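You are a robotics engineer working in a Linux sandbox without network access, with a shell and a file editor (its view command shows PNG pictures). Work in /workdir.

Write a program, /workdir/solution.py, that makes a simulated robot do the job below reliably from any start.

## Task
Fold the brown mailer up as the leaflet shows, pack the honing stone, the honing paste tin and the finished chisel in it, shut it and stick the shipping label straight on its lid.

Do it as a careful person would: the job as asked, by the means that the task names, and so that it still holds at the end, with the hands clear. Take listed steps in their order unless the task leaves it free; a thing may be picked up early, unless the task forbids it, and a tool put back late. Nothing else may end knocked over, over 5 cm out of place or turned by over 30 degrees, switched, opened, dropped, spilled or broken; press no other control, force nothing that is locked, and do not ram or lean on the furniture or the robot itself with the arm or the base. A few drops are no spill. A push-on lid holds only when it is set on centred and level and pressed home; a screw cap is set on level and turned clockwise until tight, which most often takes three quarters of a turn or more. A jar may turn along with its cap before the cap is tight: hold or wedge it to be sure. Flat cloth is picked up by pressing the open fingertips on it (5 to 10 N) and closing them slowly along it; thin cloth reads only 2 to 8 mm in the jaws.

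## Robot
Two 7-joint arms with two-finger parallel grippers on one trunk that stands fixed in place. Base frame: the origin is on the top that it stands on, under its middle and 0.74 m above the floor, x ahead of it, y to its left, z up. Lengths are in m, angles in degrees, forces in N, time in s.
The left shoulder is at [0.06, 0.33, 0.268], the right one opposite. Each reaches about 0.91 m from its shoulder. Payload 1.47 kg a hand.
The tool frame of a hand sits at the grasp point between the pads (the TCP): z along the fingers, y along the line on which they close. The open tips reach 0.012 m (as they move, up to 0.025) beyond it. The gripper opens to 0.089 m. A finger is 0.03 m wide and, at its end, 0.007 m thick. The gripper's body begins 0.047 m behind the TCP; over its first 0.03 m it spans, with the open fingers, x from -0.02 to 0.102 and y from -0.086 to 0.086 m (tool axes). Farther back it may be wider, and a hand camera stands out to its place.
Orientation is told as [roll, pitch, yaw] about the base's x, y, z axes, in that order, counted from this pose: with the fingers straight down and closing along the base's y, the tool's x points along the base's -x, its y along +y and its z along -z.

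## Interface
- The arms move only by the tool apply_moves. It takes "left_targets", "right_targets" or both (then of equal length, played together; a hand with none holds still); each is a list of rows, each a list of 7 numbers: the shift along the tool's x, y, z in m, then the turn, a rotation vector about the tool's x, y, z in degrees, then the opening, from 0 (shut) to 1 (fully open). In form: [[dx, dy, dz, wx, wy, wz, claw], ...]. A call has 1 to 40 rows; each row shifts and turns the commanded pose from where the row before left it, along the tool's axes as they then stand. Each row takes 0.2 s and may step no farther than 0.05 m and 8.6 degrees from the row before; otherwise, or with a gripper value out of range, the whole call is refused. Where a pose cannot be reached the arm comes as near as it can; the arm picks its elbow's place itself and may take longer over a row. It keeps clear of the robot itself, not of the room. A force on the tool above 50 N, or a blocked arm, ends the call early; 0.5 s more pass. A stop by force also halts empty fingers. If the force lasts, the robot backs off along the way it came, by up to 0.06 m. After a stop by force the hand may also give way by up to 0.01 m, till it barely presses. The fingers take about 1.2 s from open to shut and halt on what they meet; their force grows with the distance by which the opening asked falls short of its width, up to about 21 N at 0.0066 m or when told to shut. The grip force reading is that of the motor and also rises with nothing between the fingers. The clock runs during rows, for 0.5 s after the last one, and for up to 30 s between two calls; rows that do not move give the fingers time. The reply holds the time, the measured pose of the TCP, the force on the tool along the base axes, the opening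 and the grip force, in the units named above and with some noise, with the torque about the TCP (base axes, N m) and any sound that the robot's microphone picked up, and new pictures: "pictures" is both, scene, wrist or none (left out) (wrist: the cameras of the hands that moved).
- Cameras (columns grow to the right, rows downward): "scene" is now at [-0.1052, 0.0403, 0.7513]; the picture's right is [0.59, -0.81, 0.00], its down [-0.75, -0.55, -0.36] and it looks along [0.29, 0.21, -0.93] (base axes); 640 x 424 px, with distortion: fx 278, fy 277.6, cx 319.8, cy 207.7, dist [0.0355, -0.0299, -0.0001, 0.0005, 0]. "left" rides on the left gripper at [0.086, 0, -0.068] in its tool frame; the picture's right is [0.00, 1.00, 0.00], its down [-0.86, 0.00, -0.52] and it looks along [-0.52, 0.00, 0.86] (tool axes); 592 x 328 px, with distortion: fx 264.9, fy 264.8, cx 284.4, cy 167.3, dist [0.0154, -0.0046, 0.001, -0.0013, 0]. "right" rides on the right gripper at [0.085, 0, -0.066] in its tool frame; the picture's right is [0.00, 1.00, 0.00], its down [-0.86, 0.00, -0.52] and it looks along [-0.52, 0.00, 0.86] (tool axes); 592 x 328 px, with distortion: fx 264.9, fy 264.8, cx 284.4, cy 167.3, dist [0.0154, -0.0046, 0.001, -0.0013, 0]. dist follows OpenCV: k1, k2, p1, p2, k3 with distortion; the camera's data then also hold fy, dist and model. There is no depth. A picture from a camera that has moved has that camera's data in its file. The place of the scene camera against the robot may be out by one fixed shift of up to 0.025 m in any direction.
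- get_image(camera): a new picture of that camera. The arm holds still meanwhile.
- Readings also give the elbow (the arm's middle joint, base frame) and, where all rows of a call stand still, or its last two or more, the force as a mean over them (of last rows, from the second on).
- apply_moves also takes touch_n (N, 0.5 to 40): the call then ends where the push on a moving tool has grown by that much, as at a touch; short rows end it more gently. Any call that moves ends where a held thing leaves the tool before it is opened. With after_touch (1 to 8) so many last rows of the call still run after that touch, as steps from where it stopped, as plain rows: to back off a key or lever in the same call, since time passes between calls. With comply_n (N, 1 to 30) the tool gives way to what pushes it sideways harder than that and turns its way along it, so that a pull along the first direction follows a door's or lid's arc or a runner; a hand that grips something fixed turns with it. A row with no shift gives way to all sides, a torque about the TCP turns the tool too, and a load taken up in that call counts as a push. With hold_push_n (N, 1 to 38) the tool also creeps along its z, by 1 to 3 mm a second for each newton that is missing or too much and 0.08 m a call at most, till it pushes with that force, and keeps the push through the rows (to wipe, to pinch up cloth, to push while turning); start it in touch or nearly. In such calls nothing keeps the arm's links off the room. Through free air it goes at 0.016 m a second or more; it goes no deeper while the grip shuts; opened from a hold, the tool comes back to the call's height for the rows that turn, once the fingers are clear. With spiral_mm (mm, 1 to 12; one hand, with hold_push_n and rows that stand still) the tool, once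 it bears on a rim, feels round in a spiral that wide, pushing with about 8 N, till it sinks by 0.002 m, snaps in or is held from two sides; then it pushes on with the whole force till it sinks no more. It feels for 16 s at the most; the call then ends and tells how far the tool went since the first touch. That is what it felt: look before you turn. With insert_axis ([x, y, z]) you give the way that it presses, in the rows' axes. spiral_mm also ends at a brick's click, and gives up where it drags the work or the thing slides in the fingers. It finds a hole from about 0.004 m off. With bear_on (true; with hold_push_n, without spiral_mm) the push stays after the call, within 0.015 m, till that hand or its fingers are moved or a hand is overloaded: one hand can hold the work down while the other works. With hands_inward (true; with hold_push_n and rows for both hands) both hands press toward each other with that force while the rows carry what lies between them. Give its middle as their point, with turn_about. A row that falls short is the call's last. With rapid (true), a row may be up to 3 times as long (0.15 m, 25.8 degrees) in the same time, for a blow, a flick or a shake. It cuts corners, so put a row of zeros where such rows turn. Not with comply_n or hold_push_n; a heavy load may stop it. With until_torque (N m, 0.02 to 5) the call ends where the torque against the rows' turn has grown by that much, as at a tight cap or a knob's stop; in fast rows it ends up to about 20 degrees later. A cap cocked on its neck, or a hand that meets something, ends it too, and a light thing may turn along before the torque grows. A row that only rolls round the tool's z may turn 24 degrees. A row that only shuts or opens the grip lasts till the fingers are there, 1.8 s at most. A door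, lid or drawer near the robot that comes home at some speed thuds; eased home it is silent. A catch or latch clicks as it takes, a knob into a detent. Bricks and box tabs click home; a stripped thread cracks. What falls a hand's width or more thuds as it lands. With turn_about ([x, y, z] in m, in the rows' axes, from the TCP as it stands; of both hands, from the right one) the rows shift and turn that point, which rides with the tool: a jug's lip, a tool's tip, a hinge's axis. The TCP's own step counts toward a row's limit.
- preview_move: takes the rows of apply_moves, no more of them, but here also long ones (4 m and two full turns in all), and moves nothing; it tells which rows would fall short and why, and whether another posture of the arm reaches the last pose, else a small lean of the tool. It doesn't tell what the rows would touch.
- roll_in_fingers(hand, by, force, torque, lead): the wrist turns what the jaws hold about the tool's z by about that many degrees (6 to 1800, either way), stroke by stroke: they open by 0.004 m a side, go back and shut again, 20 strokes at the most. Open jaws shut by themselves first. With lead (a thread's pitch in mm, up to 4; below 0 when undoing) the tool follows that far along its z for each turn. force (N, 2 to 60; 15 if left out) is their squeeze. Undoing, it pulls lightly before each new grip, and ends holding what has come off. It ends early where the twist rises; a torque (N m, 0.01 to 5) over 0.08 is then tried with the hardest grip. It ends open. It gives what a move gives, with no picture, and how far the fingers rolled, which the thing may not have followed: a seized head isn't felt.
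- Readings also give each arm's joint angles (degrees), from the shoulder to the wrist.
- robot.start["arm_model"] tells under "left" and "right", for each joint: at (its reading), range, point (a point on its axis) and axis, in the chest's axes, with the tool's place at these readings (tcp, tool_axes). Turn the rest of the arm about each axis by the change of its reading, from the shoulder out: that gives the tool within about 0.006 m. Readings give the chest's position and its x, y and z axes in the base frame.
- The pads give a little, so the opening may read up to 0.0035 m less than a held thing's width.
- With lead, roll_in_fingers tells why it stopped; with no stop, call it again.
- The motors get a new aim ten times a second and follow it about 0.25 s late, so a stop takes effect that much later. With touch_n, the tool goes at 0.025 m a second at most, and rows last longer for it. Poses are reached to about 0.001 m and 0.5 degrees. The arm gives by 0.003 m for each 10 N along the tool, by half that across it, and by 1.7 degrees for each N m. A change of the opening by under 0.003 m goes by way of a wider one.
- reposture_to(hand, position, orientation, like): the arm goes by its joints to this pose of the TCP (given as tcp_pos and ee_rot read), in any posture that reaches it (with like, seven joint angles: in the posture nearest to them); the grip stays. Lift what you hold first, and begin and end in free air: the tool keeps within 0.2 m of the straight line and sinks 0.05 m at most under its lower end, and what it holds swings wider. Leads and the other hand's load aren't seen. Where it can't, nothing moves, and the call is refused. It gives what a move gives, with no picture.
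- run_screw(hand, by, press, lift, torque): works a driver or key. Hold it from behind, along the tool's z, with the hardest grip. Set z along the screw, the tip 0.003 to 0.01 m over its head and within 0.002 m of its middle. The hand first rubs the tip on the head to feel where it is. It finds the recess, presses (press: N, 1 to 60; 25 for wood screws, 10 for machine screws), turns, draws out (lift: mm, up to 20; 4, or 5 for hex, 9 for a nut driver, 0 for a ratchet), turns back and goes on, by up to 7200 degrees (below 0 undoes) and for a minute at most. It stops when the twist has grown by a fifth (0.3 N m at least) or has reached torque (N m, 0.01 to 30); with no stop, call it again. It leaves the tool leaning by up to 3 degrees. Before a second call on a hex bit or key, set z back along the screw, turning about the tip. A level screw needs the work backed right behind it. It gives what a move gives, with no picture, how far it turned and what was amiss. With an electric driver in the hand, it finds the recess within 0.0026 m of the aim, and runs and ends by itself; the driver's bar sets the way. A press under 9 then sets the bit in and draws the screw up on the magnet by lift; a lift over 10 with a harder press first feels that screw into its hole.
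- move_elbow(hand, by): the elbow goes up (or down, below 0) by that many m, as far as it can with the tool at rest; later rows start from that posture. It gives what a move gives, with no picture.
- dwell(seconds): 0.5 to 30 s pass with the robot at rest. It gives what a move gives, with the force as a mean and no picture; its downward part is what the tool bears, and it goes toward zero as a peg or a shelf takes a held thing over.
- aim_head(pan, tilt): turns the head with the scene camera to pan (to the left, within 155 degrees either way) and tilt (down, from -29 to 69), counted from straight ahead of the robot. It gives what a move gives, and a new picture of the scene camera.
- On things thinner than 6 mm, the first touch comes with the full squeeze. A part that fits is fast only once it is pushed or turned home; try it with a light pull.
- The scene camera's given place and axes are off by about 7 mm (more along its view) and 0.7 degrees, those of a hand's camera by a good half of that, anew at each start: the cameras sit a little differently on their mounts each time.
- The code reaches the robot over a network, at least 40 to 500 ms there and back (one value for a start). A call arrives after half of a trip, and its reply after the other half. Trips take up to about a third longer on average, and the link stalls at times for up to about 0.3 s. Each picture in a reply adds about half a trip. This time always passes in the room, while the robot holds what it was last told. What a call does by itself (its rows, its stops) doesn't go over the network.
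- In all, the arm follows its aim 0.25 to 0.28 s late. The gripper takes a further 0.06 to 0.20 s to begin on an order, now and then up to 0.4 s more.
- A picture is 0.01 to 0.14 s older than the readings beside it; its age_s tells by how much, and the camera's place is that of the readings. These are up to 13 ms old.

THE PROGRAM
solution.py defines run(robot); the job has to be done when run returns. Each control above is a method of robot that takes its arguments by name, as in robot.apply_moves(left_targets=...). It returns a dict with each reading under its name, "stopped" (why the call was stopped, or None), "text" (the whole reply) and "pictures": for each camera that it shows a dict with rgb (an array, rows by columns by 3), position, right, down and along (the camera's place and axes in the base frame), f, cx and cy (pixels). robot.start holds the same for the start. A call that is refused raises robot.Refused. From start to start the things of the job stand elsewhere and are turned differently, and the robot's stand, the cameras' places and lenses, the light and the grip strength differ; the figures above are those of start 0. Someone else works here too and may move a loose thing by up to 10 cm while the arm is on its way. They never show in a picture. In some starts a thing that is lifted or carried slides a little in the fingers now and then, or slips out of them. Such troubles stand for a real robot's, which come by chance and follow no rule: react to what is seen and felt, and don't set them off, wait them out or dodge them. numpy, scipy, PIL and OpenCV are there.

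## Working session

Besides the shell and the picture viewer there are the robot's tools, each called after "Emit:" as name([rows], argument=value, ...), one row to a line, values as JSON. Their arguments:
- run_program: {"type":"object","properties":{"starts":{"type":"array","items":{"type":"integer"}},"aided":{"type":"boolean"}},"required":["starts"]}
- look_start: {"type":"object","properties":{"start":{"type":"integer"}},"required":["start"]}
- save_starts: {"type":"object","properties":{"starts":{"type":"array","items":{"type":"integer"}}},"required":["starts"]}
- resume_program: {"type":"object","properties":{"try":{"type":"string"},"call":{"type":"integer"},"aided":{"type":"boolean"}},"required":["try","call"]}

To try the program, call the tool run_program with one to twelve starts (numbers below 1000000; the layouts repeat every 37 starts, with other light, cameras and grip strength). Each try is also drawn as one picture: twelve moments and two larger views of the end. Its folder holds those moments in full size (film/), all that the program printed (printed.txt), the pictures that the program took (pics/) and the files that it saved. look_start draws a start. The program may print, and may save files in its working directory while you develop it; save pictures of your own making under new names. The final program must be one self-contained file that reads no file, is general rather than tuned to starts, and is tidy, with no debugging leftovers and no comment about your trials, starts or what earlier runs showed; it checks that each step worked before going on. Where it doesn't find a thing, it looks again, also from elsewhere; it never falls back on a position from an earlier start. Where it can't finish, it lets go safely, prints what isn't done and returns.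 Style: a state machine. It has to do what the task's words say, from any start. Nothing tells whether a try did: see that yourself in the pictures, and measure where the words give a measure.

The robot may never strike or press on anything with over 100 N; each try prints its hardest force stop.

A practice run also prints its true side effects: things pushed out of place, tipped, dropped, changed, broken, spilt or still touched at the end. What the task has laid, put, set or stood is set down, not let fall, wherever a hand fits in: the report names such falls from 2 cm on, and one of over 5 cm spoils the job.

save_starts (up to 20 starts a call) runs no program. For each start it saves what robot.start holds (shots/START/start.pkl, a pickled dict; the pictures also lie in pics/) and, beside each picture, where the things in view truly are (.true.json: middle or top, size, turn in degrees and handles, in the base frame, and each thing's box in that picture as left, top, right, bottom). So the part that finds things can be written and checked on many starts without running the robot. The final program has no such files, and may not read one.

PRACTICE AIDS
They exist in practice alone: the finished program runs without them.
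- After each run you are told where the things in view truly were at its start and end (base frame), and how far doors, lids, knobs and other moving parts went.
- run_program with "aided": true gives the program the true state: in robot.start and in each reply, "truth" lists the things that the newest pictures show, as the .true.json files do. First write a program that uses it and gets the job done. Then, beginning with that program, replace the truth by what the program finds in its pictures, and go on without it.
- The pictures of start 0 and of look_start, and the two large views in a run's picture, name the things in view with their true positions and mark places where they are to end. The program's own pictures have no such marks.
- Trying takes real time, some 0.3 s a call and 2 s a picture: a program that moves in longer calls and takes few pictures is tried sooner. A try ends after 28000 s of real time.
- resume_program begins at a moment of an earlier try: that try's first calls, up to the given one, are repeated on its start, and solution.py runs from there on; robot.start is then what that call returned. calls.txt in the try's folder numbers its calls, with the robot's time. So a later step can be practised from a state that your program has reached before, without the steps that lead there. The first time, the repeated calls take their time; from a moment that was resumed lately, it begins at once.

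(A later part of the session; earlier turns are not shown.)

```bash
cd /workdir; cat src/e_fold.py src/k_job.py
```

```text
# ---------------------------------------------------------------- folding

EAR_SET = 74                        # an ear that rests at this fold lets its side come up
WING_SET = 78                       # and a wing at this fold goes into the tray
ROLLED_WIDTH = 0.0112               # of a side between the fingers, with its tabs in their slots
SEATED_HEIGHT = 0.0695              # of the fingertips on a side that is home


class Folding:
    """The steps of the leaflet up to the open tray."""

    def pry(self, hand, crease, outward):
        """Bends up the front wall as it lies flat: the flank of the shut fingers presses on its cut edge and takes it along."""
        rig = self.rig
        start = tip_at(crease + (WALL + 0.021) * outward + 0.011 * UP, tool_axes(outward), 0)
        self.reach(hand, "edge", [start, moved(start, 0.03 * UP - 0.035 * outward)], back=0.03)
        rig.shift(hand, -0.0135 * UP, touch_n=2, step=0.004)
        floor = rig.pose(hand)[0][2]
        for _ in range(6):
            before = rig.pose(hand)[0]
            hover = rig.aim[hand][0] + (floor + 0.0004 - before[2]) * UP
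            felt = rig.move(hand, [(hover,), (hover - 0.009 * outward,)], touch_n=2.5, step=0.002)
            if felt and (before - rig.pose(hand)[0]) @ outward < 0.0012:
                break
        else:
            raise Failed("the edge of the card was not felt")
        for force in (8, 13):
            rig.push(hand, STILL * 3, -outward - 0.2 * UP, force)
        seated = rig.aim[hand][0] - arc(outward, 0, WALL)
        rig.push(hand, [(seated + arc(outward, a, WALL),) for a in np.linspace(4, 40, 10)], -arc(outward, 13, 1), 13)
        rig.shift(hand, arc(outward, 0, WALL + 0.012) - arc(outward, 40, WALL) * vec(1, 1, 0), step=0.015)

    def raise_front_wall(self):
        rig, side = self.rig, self.front_side
        hand, holder = near_hand(side), near_hand(-side)
        self.stand_by(hand)
        self.hold_down(holder, "base", on_base(self.box, side, self.base_lean), 26, 6 * self.box.x)
        box = self.look()
        if box.folds["front"] < 10:
            self.pry(hand, box.on("base", FRONT, 0.028 * side), box.x)
            box = self.look({"front": 16})
            if box.folds["front"] < 8:
                raise Failed("the front wall did not come up")
        way = scoop_path(box, side)
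        self.reach(hand, "front wall", way + carrying_path(on_front_wall(box, side, 65), box, self.places["lift"][0]), 0.3)
        rig.move(hand, way[1:2] + STILL, step=0.005)
        rig.move(hand, way[2:], step=0.01)
        rig.move(hand, [on_front_wall(box, side, 65, 0.2)], step=0.004)
        rig.set_grip(hand, 0)
        if rig.width(hand) < 0.0015:
            raise Failed("the front wall was not caught")
        self.box = box.folded({"front": 65})
        self.stand_by(holder)
        self.look({"front": 65})

    def start_back_wall(self):
        """Breaks the back crease: the base is tipped up by its front wall while the lid is held flat."""
        rig, side = self.rig, self.front_side
        hand, holder = near_hand(side), near_hand(-side)
        self.stand_by(holder)
        if not self.holds(hand, "front wall"):
            self.grasp(hand, "front wall", [on_front_wall(self.box, side, self.box.folds["front"], 0.4)])
            rig.move(hand, [on_front_wall(self.box, side, 65)])
            self.look({"front": 65})
        self.bring("lift", side)
        box = self.box
        rig.move(hand, [on_front_wall(box, side, angle) for angle in (72, 80, 88, 95, 102, 94, 86, 78, 70, 65)])
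        self.reach(holder, "lid", [backed(on_flat_lid(box, -side), 0.015)], back=0.2)
        rig.move(holder, [on_flat_lid(box, -side)], step=0.005)
        rig.move(hand, [base_lifted(box, side, tilt) for tilt in (*np.linspace(0, 90, 16), *np.linspace(90, 42, 7))])
        self.let_go(holder)
        rig.move(hand, [base_lifted(box, side, tilt) for tilt in np.linspace(42, 0, 7)])
        self.stand_by(holder)
        self.look(STARTED | {"front": 65})
        self.bring("walls")
        self.let_go(hand)
        self.look(STARTED)

    def hold_blank(self):
        """Holds the blank down by one side. Gives that side and the free hand."""
        self.bring("walls")
        side = self.places["walls"][1]
        if not self.holds(near_hand(side), "flat side"):
            self.stand_by(near_hand(-side))
            self.hold_down(near_hand(side), "flat side", on_flat_side(self.look(), side), 18)
        self.look()
        return side, near_hand(-side)

    def crease_front_wall(self):
        """Lays the wall right over and presses its crease, so that it stays upright."""
        side, hand = self.hold_blank()
        rig, way = self.rig, front_path(self.box, side)
        self.reach(hand, "wall", way)
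        rig.move(hand, way[:-1], step=0.015)
        for force in (20, 27, 31, 35, 38):
            short = way[-1][0] - rig.pose(hand)[0]
            if short[2] > -0.002:
                break
            rig.push(hand, STILL * 4, short * vec(1, 1, 0) + 2 * short[2] * UP, force)
        rig.move(hand, way[-2:4:-1])
        self.stand_by(hand)
        self.look(both_sides({"front": 90, "front ear": -34}))

    def raise_back_wall(self):
        side, hand = self.hold_blank()
        rig, box = self.rig, self.box
        way = back_path(box, side)
        self.reach(hand, "wall", way, back=0.03)
        rig.move(hand, way[:21], step=0.02)
        rig.move(hand, way[21:], step=0.01)
        rig.move(hand, way[20:3:-1], step=0.03)
        self.let_go(other(hand))
        rig.shift(hand, -0.02 * box.x)
        self.box = box.folded({"back": 69, "lid": 11})
        self.stand_by(other(hand), hand)
        self.look({"back": 69, "lid": 11})

    def fold_ears(self, side):
        rig, hand = self.rig, near_hand(side)
        self.bring(("ears", side), -side)
        for end, name in ((-1, ("back ear", side)), (1, ("front ear", side))):
            if self.box.folds[name] < EAR_SET:
                way = ear_path(self.box, end, side)
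                self.reach(hand, "ear", [backed(way[0], 0.05), *way], back=0.065)
                rig.move(hand, way + STILL, step=0.02)
                rig.move(hand, way[:-10:-1])
                self.let_go(hand)
                self.look({name: 88, "back": 55})

    def take_back_ear(self, side):
        """Draws the back wall upright by that ear."""
        rig, hand, box = self.rig, near_hand(side), self.box
        way = [on_back_ear(box, side, back) for back in np.linspace(box.folds["back"], 84, 7)]
        self.grasp(hand, "back ear", [on_back_ear(box, side, box.folds["back"], 0.33), *way], 0.33)
        rig.move(hand, way)
        self.look({"back": 84})

    def bend_lid_back(self, side):
        """Makes room above the tray."""
        hand, way = near_hand(side), lid_back_path(self.box, side)
        self.reach(hand, "lid", way, back=0.04)
        self.rig.move(hand, way + way[-2::-1], step=0.03)
        self.let_go(hand)
        self.look({"lid": -14})

    def fold_side(self, side):
        """The other hand holds the back wall upright for the first side, and the first side for the second."""
        rig, hand, holder = self.rig, near_hand(side), near_hand(-side)
        self.bring("sides")
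        if not self.holds(holder, "side wall"):
            self.stand_by(hand, holder)
            self.look()
            if self.is_rolled(-side):
                self.grasp(holder, "side wall", [on_side_wall(self.box, -side, 0.35)])
            else:
                self.take_back_ear(-side)
        if self.is_rolled(-side) and self.box.folds["lid"] > -7:
            self.bend_lid_back(side)
        box = self.box
        way = side_path(box, side)
        if box.folds["outer", side] < 15:
            below = under_side(box, side)
            self.reach(hand, "side", [moved(below, 0.03 * side * box.y + 0.004 * UP), *way])
            lift = [turned(rig.aim[holder], box.on("base", 0, -side * SIDE), turn(side * box.x, tilt)) for tilt in np.linspace(0, 10, 6)]
            rig.move(holder, lift)
            rig.move(hand, [below], step=0.015)
            rig.together({holder: lift[::-1], hand: [(below[0] + (way[0][0] - below[0]) * part,) for part in np.linspace(0, 1, 6) ** 2]})
        else:
            first = int(np.clip((box.folds["outer", side] - 30) / 7.3, 0, 6))
            way[:first] = way[first:first + 1] * first
            self.reach(hand, "side", way)
        rig.move(hand, way[:11], step=0.02)
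        self.engage(hand, "side", 0.72, 0.08)
        box = self.look({("outer", side): 89, ("top", side): 10, ("inner", side): 10})
        way = side_path(box, side)
        if rig.move(hand, way[11:], step=0.015, touch_n=18):
            raise Failed("a side would not roll in")
        shut = on_side_wall(box, side)
        rig.move(hand, [(way[-1][0] + (shut[0] - way[-1][0]) * part, None, way[-1][2] * (1 - part))
                        for part in (0.2, 0.4, 0.6, 0.8, 1)] + STILL * 3)
        self.engage(hand, "side wall", 0.3, 0.075)
        for force in (8, 14, 20):
            if rig.width(hand) > ROLLED_WIDTH:
                rig.push(hand, STILL * 6, side * box.y, force)
        if rig.width(hand) > ROLLED_WIDTH:
            raise Failed("the tabs of a side did not reach their slots")
        self.settle({("outer", side): 90, ("top", side): 74, ("inner", side): 106, ("front ear", side): 90, ("back ear", side): 90,
                     "front": 89, "back": 84})
        if not self.is_rolled(-side):
            self.let_go(holder)
            rig.lift_elbow(hand)
        self.look()

    def settle(self, folds):
        """Notes folds that are known to be made and that stay as they are."""
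        self.settled |= folds
        self.box = self.box.folded(folds)

    def is_rolled(self, side):
        return self.box.folds["outer", side] > 80 and self.box.folds["top", side] + self.box.folds["inner", side] > 160

    def hold_tray(self, side, stage):
        """Presses on the top of that side, which also takes its tabs home."""
        hand = near_hand(side)
        self.bring(stage)
        if not self.holds(hand, "side top"):
            if not self.holds(other(hand), "side wall") and not self.holds(other(hand), "side top"):
                self.stand_by(other(hand))
            self.let_go(hand)
            self.hold_down(hand, "side top", on_side_top(self.look(), side), 22)
            if self.rig.tip(hand)[2] > SEATED_HEIGHT:
                for kind in ("outer", "top", "inner"):
                    self.settled.pop((kind, side), None)
                raise Failed("a side would not go home")
            self.settle({("outer", side): 90, ("top", side): 84, ("inner", side): 95})
            self.stand_by(other(hand))
        return self.look()

    def fold_wing(self, side):
        rig, hand, box = self.rig, near_hand(side), self.hold_tray(-side, ("wing", side))
        name, upright = ("wing", side), 90 - box.folds["back"]
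        if box.folds[name] < 45:
            way = [on_wing(box, side, upright, angle) for angle in (*np.linspace(box.folds[name], 125, 17), *np.linspace(125, 68, 8))]
            self.grasp(hand, "wing", [on_wing(box, side, (box.folds["lid"] + upright) / 2, box.folds[name], 0.55), *way])
            rig.move(hand, way)
            self.let_go(hand)
            box = self.look({name: 64, "lid": -4})
        way = pinch_path(box, side)
        self.reach(hand, "wing", [moved(way[0], 0.03 * side * box.y), *way], 0.6, 0.03)
        rig.move(hand, way + STILL * 4, step=0.01)
        rig.move(hand, way[:1:-1] + [(way[0][0] + 0.02 * side * box.y,)])
        self.box = box.folded({name: 87})
        self.stand_by(hand)
        if self.look({name: 87, "lid": -6}).folds[name] >= WING_SET:
            self.settle({name: 87})

    def fold_tuck(self):
        side = self.places["tuck"][1]
        rig, hand, box = self.rig, near_hand(side), self.hold_tray(-side, "tuck")
        lid, tuck = box.folds["lid"], box.folds["tuck"]
        way = [on_tuck(box, side, *at) for at in (*keyframes([(lid, tuck + 10), (-48, 55), (-52, 104)], 15),
                                                  *keyframes([(-52, 104), (-20, 55)], 6))]
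        self.grasp(hand, "tuck", [on_tuck(box, side, lid, tuck + (90 - box.folds["back"] - lid) / 2, 0.6), *way])
        rig.move(hand, way)
        self.box = box.folded({"lid": -17, "tuck": 52})
        self.stand_by(hand, other(hand))
        self.look({"lid": -17, "tuck": 52})


# ---------------------------------------------------------------- the job

MOST_TRIES = 4                      # at any one step


class Job(Handling, Seeing, Room, Folding, Packing, Labelling):
    """A state machine: what is seen and felt of the mailer and the things decides the next step."""

    def __init__(self, robot):
        self.rig = Rig(robot)
        self.box = self.label = self.feeder = self.taken = None
        self.table = vec(0.5, -0.8, 0.8)    # its front edge, right end and left end
        self.items, self.packed = {}, {}    # things on the table; places of those in the tray
        self.busy, self.cameras, self.places, self.settled, self.tries, self.costs = {}, {}, {}, {}, {}, {}
        self.label_state = "on its feeder"

    def begin(self, name):
        pass

    def stages_left(self):
        """The stages from the one that is due on. What is folded tells how far the work has come."""
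        folds, stages = self.box.folds, list(STAGES)
        ears = {side: min(folds["front ear", side], folds["back ear", side]) >= EAR_SET for side in SIDES}
        if all(self.is_rolled(side) for side in SIDES):
            done = [True] * 5 + [folds["wing", 1] >= WING_SET, folds["wing", -1] >= WING_SET, folds["tuck"] >= 38]
        elif any(self.is_rolled(side) for side in SIDES):
            done = [True] * 4
        else:
            done = [folds["back"] >= 18, folds["front"] > 78 and folds["back"] > 45, ears[1], ears[-1]]
        return stages[-1:] if folds["lid"] >= 80 else stages[(done + [False]).index(False):]

    def next_step(self):
        """The step that is due, with its arguments, or None when the job is done."""
        if not self.places:
            return (self.survey,)
        for name in ITEMS:
            if name not in self.items and name not in self.packed:
                return self.search, name
        folds, stages = self.box.folds, self.stages_left()
        if len(stages) > 1 and not any(self.holds(hand, "side wall") for hand in HANDS):
            name = self.in_the_way(stages)
            if name:
                return self.shift_aside, name
        stage = stages[0]
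        if stage == "lift":
            return (self.raise_front_wall if folds["front"] < 35 else self.start_back_wall,)
        if stage == "walls":
            return (self.crease_front_wall if folds["front"] <= 78 else self.raise_back_wall,)
        if stage == "sides":
            first = self.places[stage][1]
            return self.fold_side, -first if self.is_rolled(first) else first
        if stage == "tuck":
            return (self.fold_tuck,)
        if stage != "finish":
            return self.fold_ears if stage[0] == "ears" else self.fold_wing, stage[1]
        if folds["lid"] < 80 and self.label_state != "in hand":
            for name in ITEMS:
                if name not in self.packed:
                    blocked = name == CHISEL and self.packed[STONE][0] > -0.034 and self.tries.get(("push_stone_back",), 0) < 2
                    return (self.push_stone_back,) if blocked else (self.pack, name)
            return (self.shut,)
        step = {"on its feeder": self.take_label, "in hand": self.lay_label, "laid": self.press_label}.get(self.label_state)
        return step and (step,)

    def run(self):
        while step := self.next_step():
            name = (step[0].__name__, *step[1:])
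            self.tries[name] = self.tries.get(name, 0) + 1
            if self.tries[name] > MOST_TRIES:
                print("gave up at the step:", *name)
                break
            self.begin(name)
            if not self.attempt(*step):
                self.recover()
        self.free_hands()
        for part in self.undone():
            print("not done:", part)

    def attempt(self, action, *arguments):
        try:
            action(*arguments)
        except (Failed, self.rig.robot.Refused) as trouble:
            print("trouble:", trouble)
            for hand in HANDS:
                self.rig.resync(hand)
            return False
        return True

    def free_hands(self):
        """Each hand lets go, the one that holds the work last, and gets out of the way."""
        for hand in list(reversed(self.busy)):
            if self.busy[hand][0] in ITEMS:
                self.attempt(self.put_back, hand)
            self.attempt(self.let_go, hand)
        for hand in [hand for hand in HANDS if not self.attempt(self.stand_by, hand)]:
            self.attempt(self.stand_by, hand)

    def recover(self):
        self.free_hands()
        if self.places and not self.attempt(self.look):
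            self.attempt(self.search_mailer)

    def undone(self):
        """What the task asks for and is not so."""
        if not self.places:
            return ["everything"]
        done = {"folding the mailer up": len(self.stages_left()) == 1}
        done |= {"packing the " + name: name in self.packed for name in ITEMS}
        done |= {"shutting the lid": self.box.folds["lid"] >= 80, "sticking the label on": self.label_state == "pressed",
                 "getting the label straight": self.label_state != "pressed" or abs(self.label[1] - self.box.facing) < 8}
        return [part for part in done if not done[part]]


def run(robot):
    Job(robot).run()
```

```bash
cd /workdir; cat src/f_room.py src/g_pack.py
```

```text
# ---------------------------------------------------------------- finding room on the table

def stage_poses(stage, side, label_side):
    """For a mailer at the origin: the mailer, the points of it that must be on the table, and the most
    telling moments of that stage, each with the waypoints of one hand or both."""
    own, far, flat = near_hand(side), near_hand(-side), Mailer((0, 0), 0)
    if stage == "lift":
        moments = [{own: base_lifted(flat, side, tilt), far: on_flat_lid(flat, -side)} for tilt in (0, 90)]
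        return flat.folded({"front": 65}), [(-0.04, 0.1), (-0.04, -0.1)], moments + [{own: on_front_wall(flat, side, 102)}]
    if stage == "walls":
        box, holder = flat.folded(STARTED), on_flat_side(flat, side)
        moments = [{own: holder, far: pose} for pose in front_path(box, side)[::16] + back_path(box, side)[::8]]
        return box, [(0.018, 0.19 * side), (0.018, 0)], moments
    if stage == "sides":
        box, tray = flat.folded(EARS_IN), flat.folded(TRAY)
        moments = [{far: on_back_ear(box, -side, 55, 0.33)}]
        moments += [{far: on_back_ear(box, -side, 84), own: pose} for pose in [under_side(box, side)] + side_path(box, side)[18::18]]
        moments += [{own: on_side_wall(box, side), far: pose} for pose in
                    [under_side(box, -side)] + side_path(box, -side)[18::18] + lid_back_path(tray, -side)[::4]]
        return box, [(0.02, 0.1), (0.02, -0.1)], moments
    if stage in ("tuck", ("wing", side)):
        box = flat.folded(TRAY)
        poses = [on_tuck(box, side, -6, 0), on_tuck(box, side, -52, 104)] if stage == "tuck" else [
            on_wing(box, side, 0, 0), on_wing(box, side, 6, 125), pinch_path(box.folded({("wing", side): 64}), side)[0]]
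        return box, [(0.035, -0.105 * side), (0.01, 0.105 * side)], [{far: on_side_top(box, -side), own: pose} for pose in poses]
    if stage == "finish":
        box = flat.folded(OPEN)
        moments = [{own: lowering_path(box, side)[0]}]
        moments += [{far: backstop(box, -side, 0.02), own: pose} for pose in (lowering_path(box, side)[-1], on_lid(box, side, 0, 12, 0.65))]
        moments += [{near_hand(label_side): pose, near_hand(-label_side): on_laid_label(box, -label_side)}
                    for pose in (laying_path(box, label_side)[-1], off_label(box, label_side))]
        return box, [(0.05, 0.06), (0.05, -0.06)], moments
    box = flat.folded(WALLS_UP)
    moments = [{far: holding(box, -side, 89), own: pose} for pose in ear_path(box, -1, side)[::7] + ear_path(box, 1, side)[::21]]
    return box, [(0.03, 0)], moments


STAGES = {"lift": SIDES, "walls": SIDES, ("ears", 1): (1,), ("ears", -1): (-1,), "sides": SIDES,
          ("wing", 1): (1,), ("wing", -1): (-1,), "tuck": SIDES, "finish": SIDES}


class Room:
    """Works out where on the table each stage of the work is done, and where things can wait."""

    def feeder_points(self):
        centre, facing = self.feeder
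        top = spread(np.array([(0.05, 0.06), (0.05, -0.06), (-0.095, -0.06), (-0.095, 0.06)]), 0.015)
        return np.vstack([np.c_[top, np.full(len(top), z)] for z in (0, -0.035, -0.07)]) @ turn(UP, facing).T + centre

    def standing_points(self):
        points = self.box.points()
        return points[points[:, 2] > 0.01]

    def note_obstacles(self):
        if self.places:
            self.rig.keep_off(self.box.points(), self.feeder_points(), *(item.points() for item in self.items.values()))
        else:
            self.rig.keep_off([(x, y, 0.09) for x in np.arange(0, 0.5, 0.04) for y in np.arange(-0.8, 0.8, 0.04)])

    def awkwardness(self, hand, waypoints, about, margin, swivel=0):
        """A cost for each waypoint, which is nought where the arm is at ease and has room; and the arm's balls."""
        arm = self.rig.arms[hand]
        joints, off = arm.natural(np.array([pose[0] for pose in waypoints]), np.array([pose[1] for pose in waypoints]), swivel)
        centres, radii = balls = arm.balls(joints, waypoints[0][2])
        gaps = (about.query(centres[:, :-UPPER_ARM_BALLS], distance_upper_bound=0.1)[0] - radii[:-UPPER_ARM_BALLS]).min(1)
        ease, wrist, elbow = arm.ease(joints, balls, self.rig.edge), np.degrees(joints[:, 5]), np.degrees(joints[:, 3])
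        costs = 10 * (off > 0.003) + 3 * np.maximum(0, 0.06 - ease) + 40 * np.maximum(0, 0.012 - ease) + 40 * np.maximum(0, margin - gaps)
        return costs + 0.01 * np.maximum(0, 15 - wrist) + 0.004 * np.maximum(0, 70 - elbow), balls

    def rate(self, stage, side, poses):
        """For each pose of the mailer: how awkward that stage would be there, and the points that it takes up
        just above the table."""
        box, feet, moments = stage_poses(stage, side, self.label_side)
        about, card = self.rig.surroundings(self.feeder_points()), box.points(0.03)
        turns = Rotation.from_euler("z", poses[:, 2:], degrees=True).as_matrix()
        costs = 40 * np.maximum(0, placed(np.c_[feet, np.zeros(len(feet))], poses)[..., 0].max(1) - self.table[0])
        costs += 40 * np.maximum(0, 0.015 - self.feeder_tree.query(placed(card, poses), distance_upper_bound=0.1)[0].min(1))
        costs += 40 * np.maximum(0, 0.012 - trunk_gap(placed(card, poses)).min(1))
        low, worst = [card[card[:, 2] < 0.035]], np.zeros(len(poses))
        for moment in moments:
            balls = []
            for hand, (place, axes, grip) in moment.items():
                cost, hull = self.awkwardness(hand, [(at[0], rotation @ axes, grip) for at, rotation in zip(placed(place[None], poses), turns)],
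                                              about, 0.015)
                worst, fingers = np.maximum(worst, cost), place + hand_points(grip)[::7] @ axes.T
                balls.append(hull)
                low.append(fingers[fingers[:, 2] < 0.035])
            if len(balls) == 2:
                links = [balls_gap((a[0][:, HAND_BALLS + 3:], a[1][HAND_BALLS + 3:]), b) for a, b in (balls, balls[::-1])]
                worst = np.maximum(worst, 30 * np.maximum(0, 0.003 - balls_gap(*balls)) + 8 * np.maximum(0, 0.05 - np.min(links, 0)))
        return costs + worst, np.vstack(low)

    def plan_places(self):
        """Picks the hands that start on the front wall and take the label, then a place and a side for each stage."""
        box, fixed = self.box, self.rig.surroundings()
        self.feeder_tree = spatial.cKDTree(self.feeder_points())
        reaching = {side: self.awkwardness(near_hand(side), [on_label(self.label, side, 5, 0, 0.2, out) for out in (0, 0.05)], fixed, 0.01)
                    for side in SIDES}
        self.label_side = min(SIDES, key=lambda side: reaching[side][0].max() - 0.05 * side)
        starts = {side: min((self.rate_start(side, lean), lean) for lean in (0, 8, 14, 20, 26)) for side in SIDES}
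        ahead = min(self.table[0] - 0.03, 0.39)
        poses = np.array([(x, y, facing) for x in {max(ahead, 0.365), min(ahead + 0.015, 0.39), ahead, ahead - 0.025, ahead - 0.05, ahead - 0.08}
                          for y in np.arange(-0.24, 0.25, 0.04) if self.table[1] + 0.15 < y < self.table[2] - 0.15
                          for facing in range(-30, 31, 10)])
        items = [spatial.cKDTree(item.points()[:, :2]) for item in self.items.values()]
        blank, last, self.zones = Mailer((0, 0), 0, {"front": 65}).points(0.04), vec(*box.centre[:2], box.facing), {}
        for number, (stage, sides) in enumerate(STAGES.items()):
            costs, lows = zip(*(self.rate(stage, side, poses) for side in sides))
            costs = np.array(costs) + 0.001 * np.abs(poses[:, 2])
            costs += np.linalg.norm((poses - last) * vec(1, 1, 0.002), axis=1) * 0.5
            costs += (np.abs(poses - last).max(1) > 0.001) * (0.15 if number > 4 else 0.02)
            swept = lows[0] if number > 4 else blank
            swept = np.concatenate([placed(swept, last + (poses - last) * part) for part in (0.33, 0.67)], 1)
            narrow = min(0.015, self.feeder_tree.query(placed(blank, last[None]))[0].min() - 0.002)
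            costs += 40 * np.maximum(0, narrow - self.feeder_tree.query(swept, distance_upper_bound=0.1)[0].min(1))
            taken = [np.concatenate([placed(low, poses), swept], 1)[..., :2] for low in lows]
            costs += [sum(0.07 * (item.query(zone, distance_upper_bound=0.1)[0].min(1) < 0.02) for item in items) + np.zeros(len(poses))
                      for zone in taken]
            if stage == "lift":
                costs += [[starts[side][0]] for side in sides]
            if stage == "finish":
                hull = reaching[self.label_side][1]
                card = placed(Mailer((0, 0), 0, SHUT).points(0.03), poses), np.zeros(1)
                costs += 30 * np.maximum(0, 0.02 - balls_gap(card, (hull[0].reshape(-1, 3), np.tile(hull[1], 2))))
            side, best = np.unravel_index(costs.argmin(), costs.shape)
            self.costs[stage] = costs.min()
            last = poses[best]
            self.places[stage] = Mailer(last[:2], last[2]), sides[side]
            self.zones[stage] = taken[side][best]
            items = [item for item in items if item.query(self.zones[stage])[0].min() >= 0.02]
        self.front_side = self.places["lift"][1]
        self.base_lean = starts[self.front_side][1]

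    def rate_start(self, side, lean):
        """How awkward it would be to raise the front wall with the hand of that side, the other leaning that much."""
        box, about = self.box, self.rig.surroundings(self.feeder_points())
        edge = tip_at(box.at(FRONT + 0.055, 0.028 * side, 0.04), tool_axes(box.x), 0)
        work, balls = self.awkwardness(near_hand(side), [edge, on_front_wall(box, side, 65)], about, 0.01)
        hold, hull = self.awkwardness(near_hand(-side), [on_base(box, side, lean)], about, 0.01)
        return work.max() + hold[0] + 30 * max(0, 0.003 - balls_gap(balls, hull).min()) + 0.008 * lean

    def zone(self, stages):
        """What the mailer takes up now, and with the fingers in these stages."""
        front = self.box.folded({"front": 0}).at(FRONT + WALL + 0.02, np.linspace(-0.09, 0.09, 7)[:, None])
        return spatial.cKDTree(np.vstack([self.box.points()[:, :2], front[:, :2] if self.box.folds["front"] < 35 else np.zeros((0, 2)),
                                          *(self.zones[stage] for stage in stages)]))

    def in_the_way(self, stages):
        """The name of an item that lies in the way of these stages, or None."""
        zone = self.zone(stages)
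        gaps = {name: zone.query(item.points()[:, :2])[0].min() for name, item in self.items.items()}
        return min(gaps, key=gaps.get) if min(gaps.values(), default=1) < 0.017 else None

    def depots(self, item):
        """Free places for an item: on the table, and clear of the work that is left and of everything else."""
        zone = self.zone(self.stages_left())
        rest = spatial.cKDTree(np.vstack([self.feeder_points()] + [thing.points() for thing in self.items.values() if thing.name != item.name])[:, :2])
        poses = np.array([(x, y, facing) for x in np.arange(0.06, self.table[0], 0.025) for y in np.arange(self.table[1], self.table[2], 0.025)
                          for facing in range(0, 360, 45)])
        points = placed(Item(item.name, (0, 0, 0), 0).points(), poses)
        free = ((points[..., 0] < self.table[0] - 0.012) & (points[..., 1] > self.table[1] + 0.012) & (points[..., 1] < self.table[2] - 0.012)
                & (trunk_gap(points) > 0.02)).all(1)
        poses, points = poses[free], points[free, :, :2]
        room = np.minimum(zone.query(points, distance_upper_bound=0.1)[0].min(1) - 0.032, rest.query(points, distance_upper_bound=0.1)[0].min(1) - 0.04)
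        poses = poses[room > 0]
        return [Item(item.name, (x, y, 0), facing) for x, y, facing in poses[::len(poses) // 300 + 1]]


# ---------------------------------------------------------------- packing and shutting

SIZES = {STONE: (0.1, 0.028, 0.017), TIN: (0.051, 0.051, 0.018), CHISEL: (0.17, 0.024, 0.02)}
BERTHS = {STONE: (0.004, -0.044), TIN: (-0.031, 0.032), CHISEL: (0.008, 0.0)}       # where their middles are set down
HANDLE = 0.025                      # from the chisel's middle back to where its handle is held
TIP_HEIGHT = 0.007                  # of the fingertips over the foot of what they hold


class Item:
    """One of the things to pack: the middle of its foot, and the heading of its length (the chisel's blade)."""

    def __init__(self, name, centre, facing):
        self.name, self.centre, self.facing = name, vec(*centre), facing
        self.along, (self.length, self.width, self.height) = level(facing), SIZES[name]

    def points(self):
        rim = [self.width / 2 * level(a) for a in range(0, 360, 45)] if self.name == TIN else [
            x * self.length * self.along + y * self.width * np.cross(UP, self.along)
            for x in np.linspace(-0.5, 0.5, 9) for y in (-0.5, 0.5)]
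        return self.centre + rim + self.height * UP

    def grip(self, camera, lean, spare=0.0):
        """A hand on it, with its camera toward that heading and leaning that way."""
        spot = self.centre - HANDLE * self.along * (self.name == CHISEL) - 0.008 * sin(lean) * level(camera)
        tip = spot + max(TIP_HEIGHT, 0.004 + 0.015 * sin(abs(lean))) * UP
        place, axes, snug = tip_at(tip, tool_axes(level(camera), level(camera), lean), self.width / SPAN)
        return place, axes, snug + spare

    def swing_to(self, moved_item):
        """The turn that tells this item from itself after a small move."""
        return 0.0 if self.name == TIN else wrap(moved_item.facing - self.facing, 180 if self.name == STONE else 360)

    def cameras(self):
        return range(0, 360, 30) if self.name == TIN else (self.facing, self.facing + 180)


def crossing(hand, item):
    """The cost of reaching over to the other arm's side."""
    return 0.7 * max(0, -side_of(hand) * item.centre[1])


def berthed(box, name, facing):
    return Item(name, box.at(*BERTHS[name], CARD), box.facing + facing)


class Packing:
    """Puts the three things into the tray and shuts the lid."""

    def grip_costs(self, hand, waypoints, name, others=()):
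        """How awkward each of these grips on that item is, among the rest."""
        about = self.rig.surroundings(self.feeder_points(), column(*SHOULDER[other(hand)][:2], 0.12, 0.45), *others)
        costs = np.min([self.awkwardness(hand, waypoints, about, 0.01, swivel)[0] + 0.002 * abs(swivel) for swivel in (0, 25, -25)], 0)
        rest = spatial.cKDTree(np.vstack([TRUNK] + [item.points() for item in self.items.values() if item.name != name]))
        fingers = hand_points(waypoints[0][2])[::3]
        return costs + [40 * max(0, 0.005 - rest.query(place + fingers @ axes.T)[0].min()) for place, axes, _ in waypoints]

    def plan_packing(self, item):
        """The ways to take an item straight to its berth, the best first: cost, hand, both grips and the berth."""
        box, lean, options = self.box, 10 * (item.name == TIN), []
        for camera in item.cameras():
            for facing in (90, -90) if item.name == STONE else (90,):
                goal = berthed(box, item.name, facing)
                laid = box.facing if item.name == TIN else goal.facing + camera - item.facing
                options.append((item.grip(camera, lean, 0.28), goal.grip(laid, lean, 0.1), goal))
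        plans = []
        for hand in HANDS:
            costs = self.grip_costs(hand, [option[0] for option in options], item.name, [box.points()])
            costs += self.awkwardness(hand, [option[1] for option in options], spatial.cKDTree(TRUNK), 0.004)[0]
            plans += [(cost + crossing(hand, item), hand, *option) for cost, option in zip(costs, options)]
        return sorted((plan for plan in plans if plan[0] < 0.5 + 0.3 * self.tries["pack", item.name]), key=lambda plan: plan[0])

    def plan_shifting(self, item):
        """The same for taking it to a place where it is out of the way and easy to take up again."""
        options = [(camera, lean) for camera in item.cameras() for lean in (0, 15, -15, 28, -30, -45)]
        depots, trunk, plans = self.depots(item), self.rig.surroundings(), []
        if not depots:
            raise Failed("there is no free place for the " + item.name)
        again = np.min([self.awkwardness(hand, [depot.grip(depot.facing + way, 0, 0.28) for depot in depots], trunk, 0.02)[0]
                        + [crossing(hand, depot) for depot in depots] for hand in HANDS for way in (0, 180)], axis=0)
        for hand in HANDS:
            costs = self.grip_costs(hand, [item.grip(*option, 0.28) for option in options], item.name, [self.standing_points()])
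            costs += [0.004 * abs(lean) + crossing(hand, item) for _, lean in options]
            for choice in np.argsort(costs)[:2]:
                camera, lean = options[choice]
                laid = [depot.grip(depot.facing + camera - item.facing, lean, 0.15) for depot in depots]
                total = costs[choice] + again + self.awkwardness(hand, laid, trunk, 0.02)[0]
                total += [0.3 * np.linalg.norm(depot.centre - item.centre) + crossing(hand, depot) for depot in depots]
                plans.append((total.min(), hand, item.grip(camera, lean, 0.28), laid[total.argmin()], depots[total.argmin()]))
        return sorted(plans, key=lambda plan: plan[0])

    def hover(self, plans):
        """Brings a hand over an item by the first of these plans that has a free way, and gives that plan."""
        for plan in plans[:4]:
            _, hand, grip, *_ = plan
            self.stand_by(other(hand))
            try:
                self.reach(hand, "air", [moved(grip, 0.045 * UP), grip], back=0.03)
                return plan
            except NoWay:
                continue
        raise NoWay("no hand gets at an item")

    def take(self, name, planner):
        """Takes an item up, following it if it is moved meanwhile. Gives the hand, and where hand and item are to go."""
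        rig = self.rig
        for _ in range(6):
            if name not in self.items:
                break
            item = self.items[name]
            _, hand, (place, axes, grip), laid, goal = self.hover(planner(item))
            if not self.find(name, hand) or name not in self.items:
                continue
            seen = self.items[name]
            if np.linalg.norm(seen.centre - item.centre) > 0.015 or abs(item.swing_to(seen)) > 12:
                continue
            place, axes = turned((place + seen.centre - item.centre, axes), seen.centre, turn(UP, item.swing_to(seen)))
            rig.move(hand, [(place + 0.024 * UP, axes)])
            if not rig.move(hand, [(place,)], step=0.005, touch_n=4):
                self.engage(hand, "air", grip, 0.05)
                rig.set_grip(hand, 0)
                if 0.012 < rig.width(hand) < item.width + 0.007:
                    self.engage(hand, name, grip, 0.05)
                    rig.load[hand] = (seen.points() - seen.height / 2 * UP - place) @ axes
                    self.taken = (place, axes, grip), self.items.pop(name)
                    self.note_obstacles()
                    rig.shift(hand, 0.035 * UP, carrying=True)
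                    return hand, laid, goal
            self.let_go(hand)
            self.find(name, hand)
        raise Failed("the " + name + " could not be taken up")

    def lower(self, hand, height):
        """Lowers what a hand carries toward that height of the TCP. Tells how far above it something stopped it."""
        rig = self.rig
        for _ in range(2):
            left = rig.aim[hand][0][2] - height
            if left > 0.004:
                rig.shift(hand, -(left + 0.004) * UP, step=0.005, touch_n=4, carrying=True)
        return rig.pose(hand)[0][2] - height

    def set_down(self, hand, waypoint, goal):
        """From right above: sets the item down at goal, allowing for how it has slid in the fingers."""
        rig, (place, axes, grip), ((taken_at, taken_axes, _), item) = self.rig, waypoint, self.taken
        shift, _, seen = self.slip(item.name, hand, (item.centre - taken_at) @ taken_axes, taken_axes.T @ turn(UP, item.facing), self.snap(hand))
        if seen and abs(shift[0]) > 0.004:
            rig.shift(hand, -(axes @ shift) * vec(1, 1, 0), carrying=True)
        above = rig.aim[hand]
        if self.lower(hand, place[2]) > 0.025:
            rig.move(hand, [above], carrying=True)
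            raise Failed("the " + item.name + " met something on its way down")
        rig.set_grip(hand, grip)
        rig.load[hand] = np.zeros((0, 3))
        self.engage(hand, "air", back=0.02)
        self.items[goal.name] = goal
        rig.shift(hand, 0.04 * UP, step=0.02)

    def put_back(self, hand):
        """Sets what a hand still carries down where it came from, or else right below."""
        waypoint, item = self.taken
        if self.rig.width(hand) > 0.01:
            try:
                self.go(hand, (waypoint[0] + 0.035 * UP, waypoint[1], 0), [waypoint], carrying=True)
                self.set_down(hand, waypoint, item)
            except Failed:
                if self.rig.width(hand) > 0.01 and self.holds(hand, item.name):
                    self.lower(hand, waypoint[0][2])

    def shift_aside(self, name):
        hand, laid, goal = self.take(name, self.plan_shifting)
        self.go(hand, (laid[0] + 0.035 * UP, laid[1], 0), [laid], carrying=True)
        self.set_down(hand, laid, goal)
        self.find(name, hand)

    def pack(self, name):
        rig = self.rig
        self.bring("finish")
        self.stand_by(*self.busy)
        try:
            hand, (place, axes, grip), goal = self.take(name, self.plan_packing)
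        except NoWay:
            return self.shift_aside(name)
        forward = (0.04 - BERTHS[name][0]) * self.box.x
        self.go(hand, (place + forward + 0.085 * UP, axes, 0), [(place,)], carrying=True)
        rig.move(hand, [(place + 0.08 * UP,)], step=0.03, carrying=True)
        self.set_down(hand, (place, axes, grip), goal)
        rig.move(hand, [(place + forward + 0.08 * UP,)])
        self.find(name, hand)
        return self.look()

    def push_stone_back(self):
        """Makes room for the chisel."""
        rig, box = self.rig, self.box
        hand = next(iter(self.busy), near_hand(box.centre[1]))
        y, axes = self.packed[STONE][1] + 0.004, tool_axes(box.x)
        self.stand_by(other(hand))
        self.reach(hand, "air", [tip_at(box.at(x, y, z), axes, 0.3) for x, z in ((0.039, 0.09), (-0.014, 0.01))], back=0.02)
        rig.move(hand, [tip_at(box.at(0.039, y, 0.03), axes, 0.3)])
        rig.move(hand, [tip_at(box.at(x, y, 0.01), axes, 0.3) for x in (0.039, -0.014)], step=0.012)
        rig.move(hand, [tip_at(box.at(x, y, z), axes, 0.3) for x, z in ((-0.005, 0.012), (0.035, 0.09))])
        self.find(STONE, hand)

    def shut(self):
        """One fingertip leads the tuck down behind the front wall; the other comes to bear on the lid and takes it home."""
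        if self.box.folds["lid"] < 10:
            self.bring("finish")
        rig, side = self.rig, self.places["finish"][1]
        hand, stop = near_hand(side), near_hand(-side)
        self.stand_by(hand, stop)
        box = self.look()
        way = lowering_path(box, side)
        self.reach(hand, "tuck", [*way, on_lid(box, side, 0, 12, 0.65)])
        rig.move(hand, way, step=0.025)
        lowered = {"back": 86, "lid": max(38, box.folds["lid"] + 12), "tuck": 76}
        box = self.look(lowered)
        self.reach(stop, "back wall", [backstop(box, -side, 0.02), backstop(box, -side, 0)], back=0.08)
        self.engage(hand, "tuck")
        rig.move(stop, [backstop(box, -side, 0)], step=0.006)
        box = self.look()
        for spare in (0.004, 0.007, 0.01):
            way = entering_path(box.folded(lowered), side, spare)
            rig.move(hand, way[1 if spare < 0.005 else 8:11], step=0.02)
            if not rig.move(hand, way[11:], step=0.01, touch_n=8):
                break
        else:
            rig.move(hand, way[10::-1] + lowering_path(box, side)[:1], step=0.02)
            raise Failed("the tuck met the front wall")
        rig.move(hand, [on_lid(box, side, *at) for at in keyframes([(20, 28, 0.47), (18, 18, 0.65), (10, 14, 0.65)], 7)], step=0.01)
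        rig.move(hand, [on_lid(box, side, -4, 12, 0.65)], step=0.004, touch_n=14)
        self.let_go(hand)
        rig.move(stop, [backstop(box, -side, 0.015)])
        self.box = box.folded(SHUT)
        self.stand_by(stop, hand)
        self.look({name: SHUT[name] for name in ("back", "lid", "tuck")})
```

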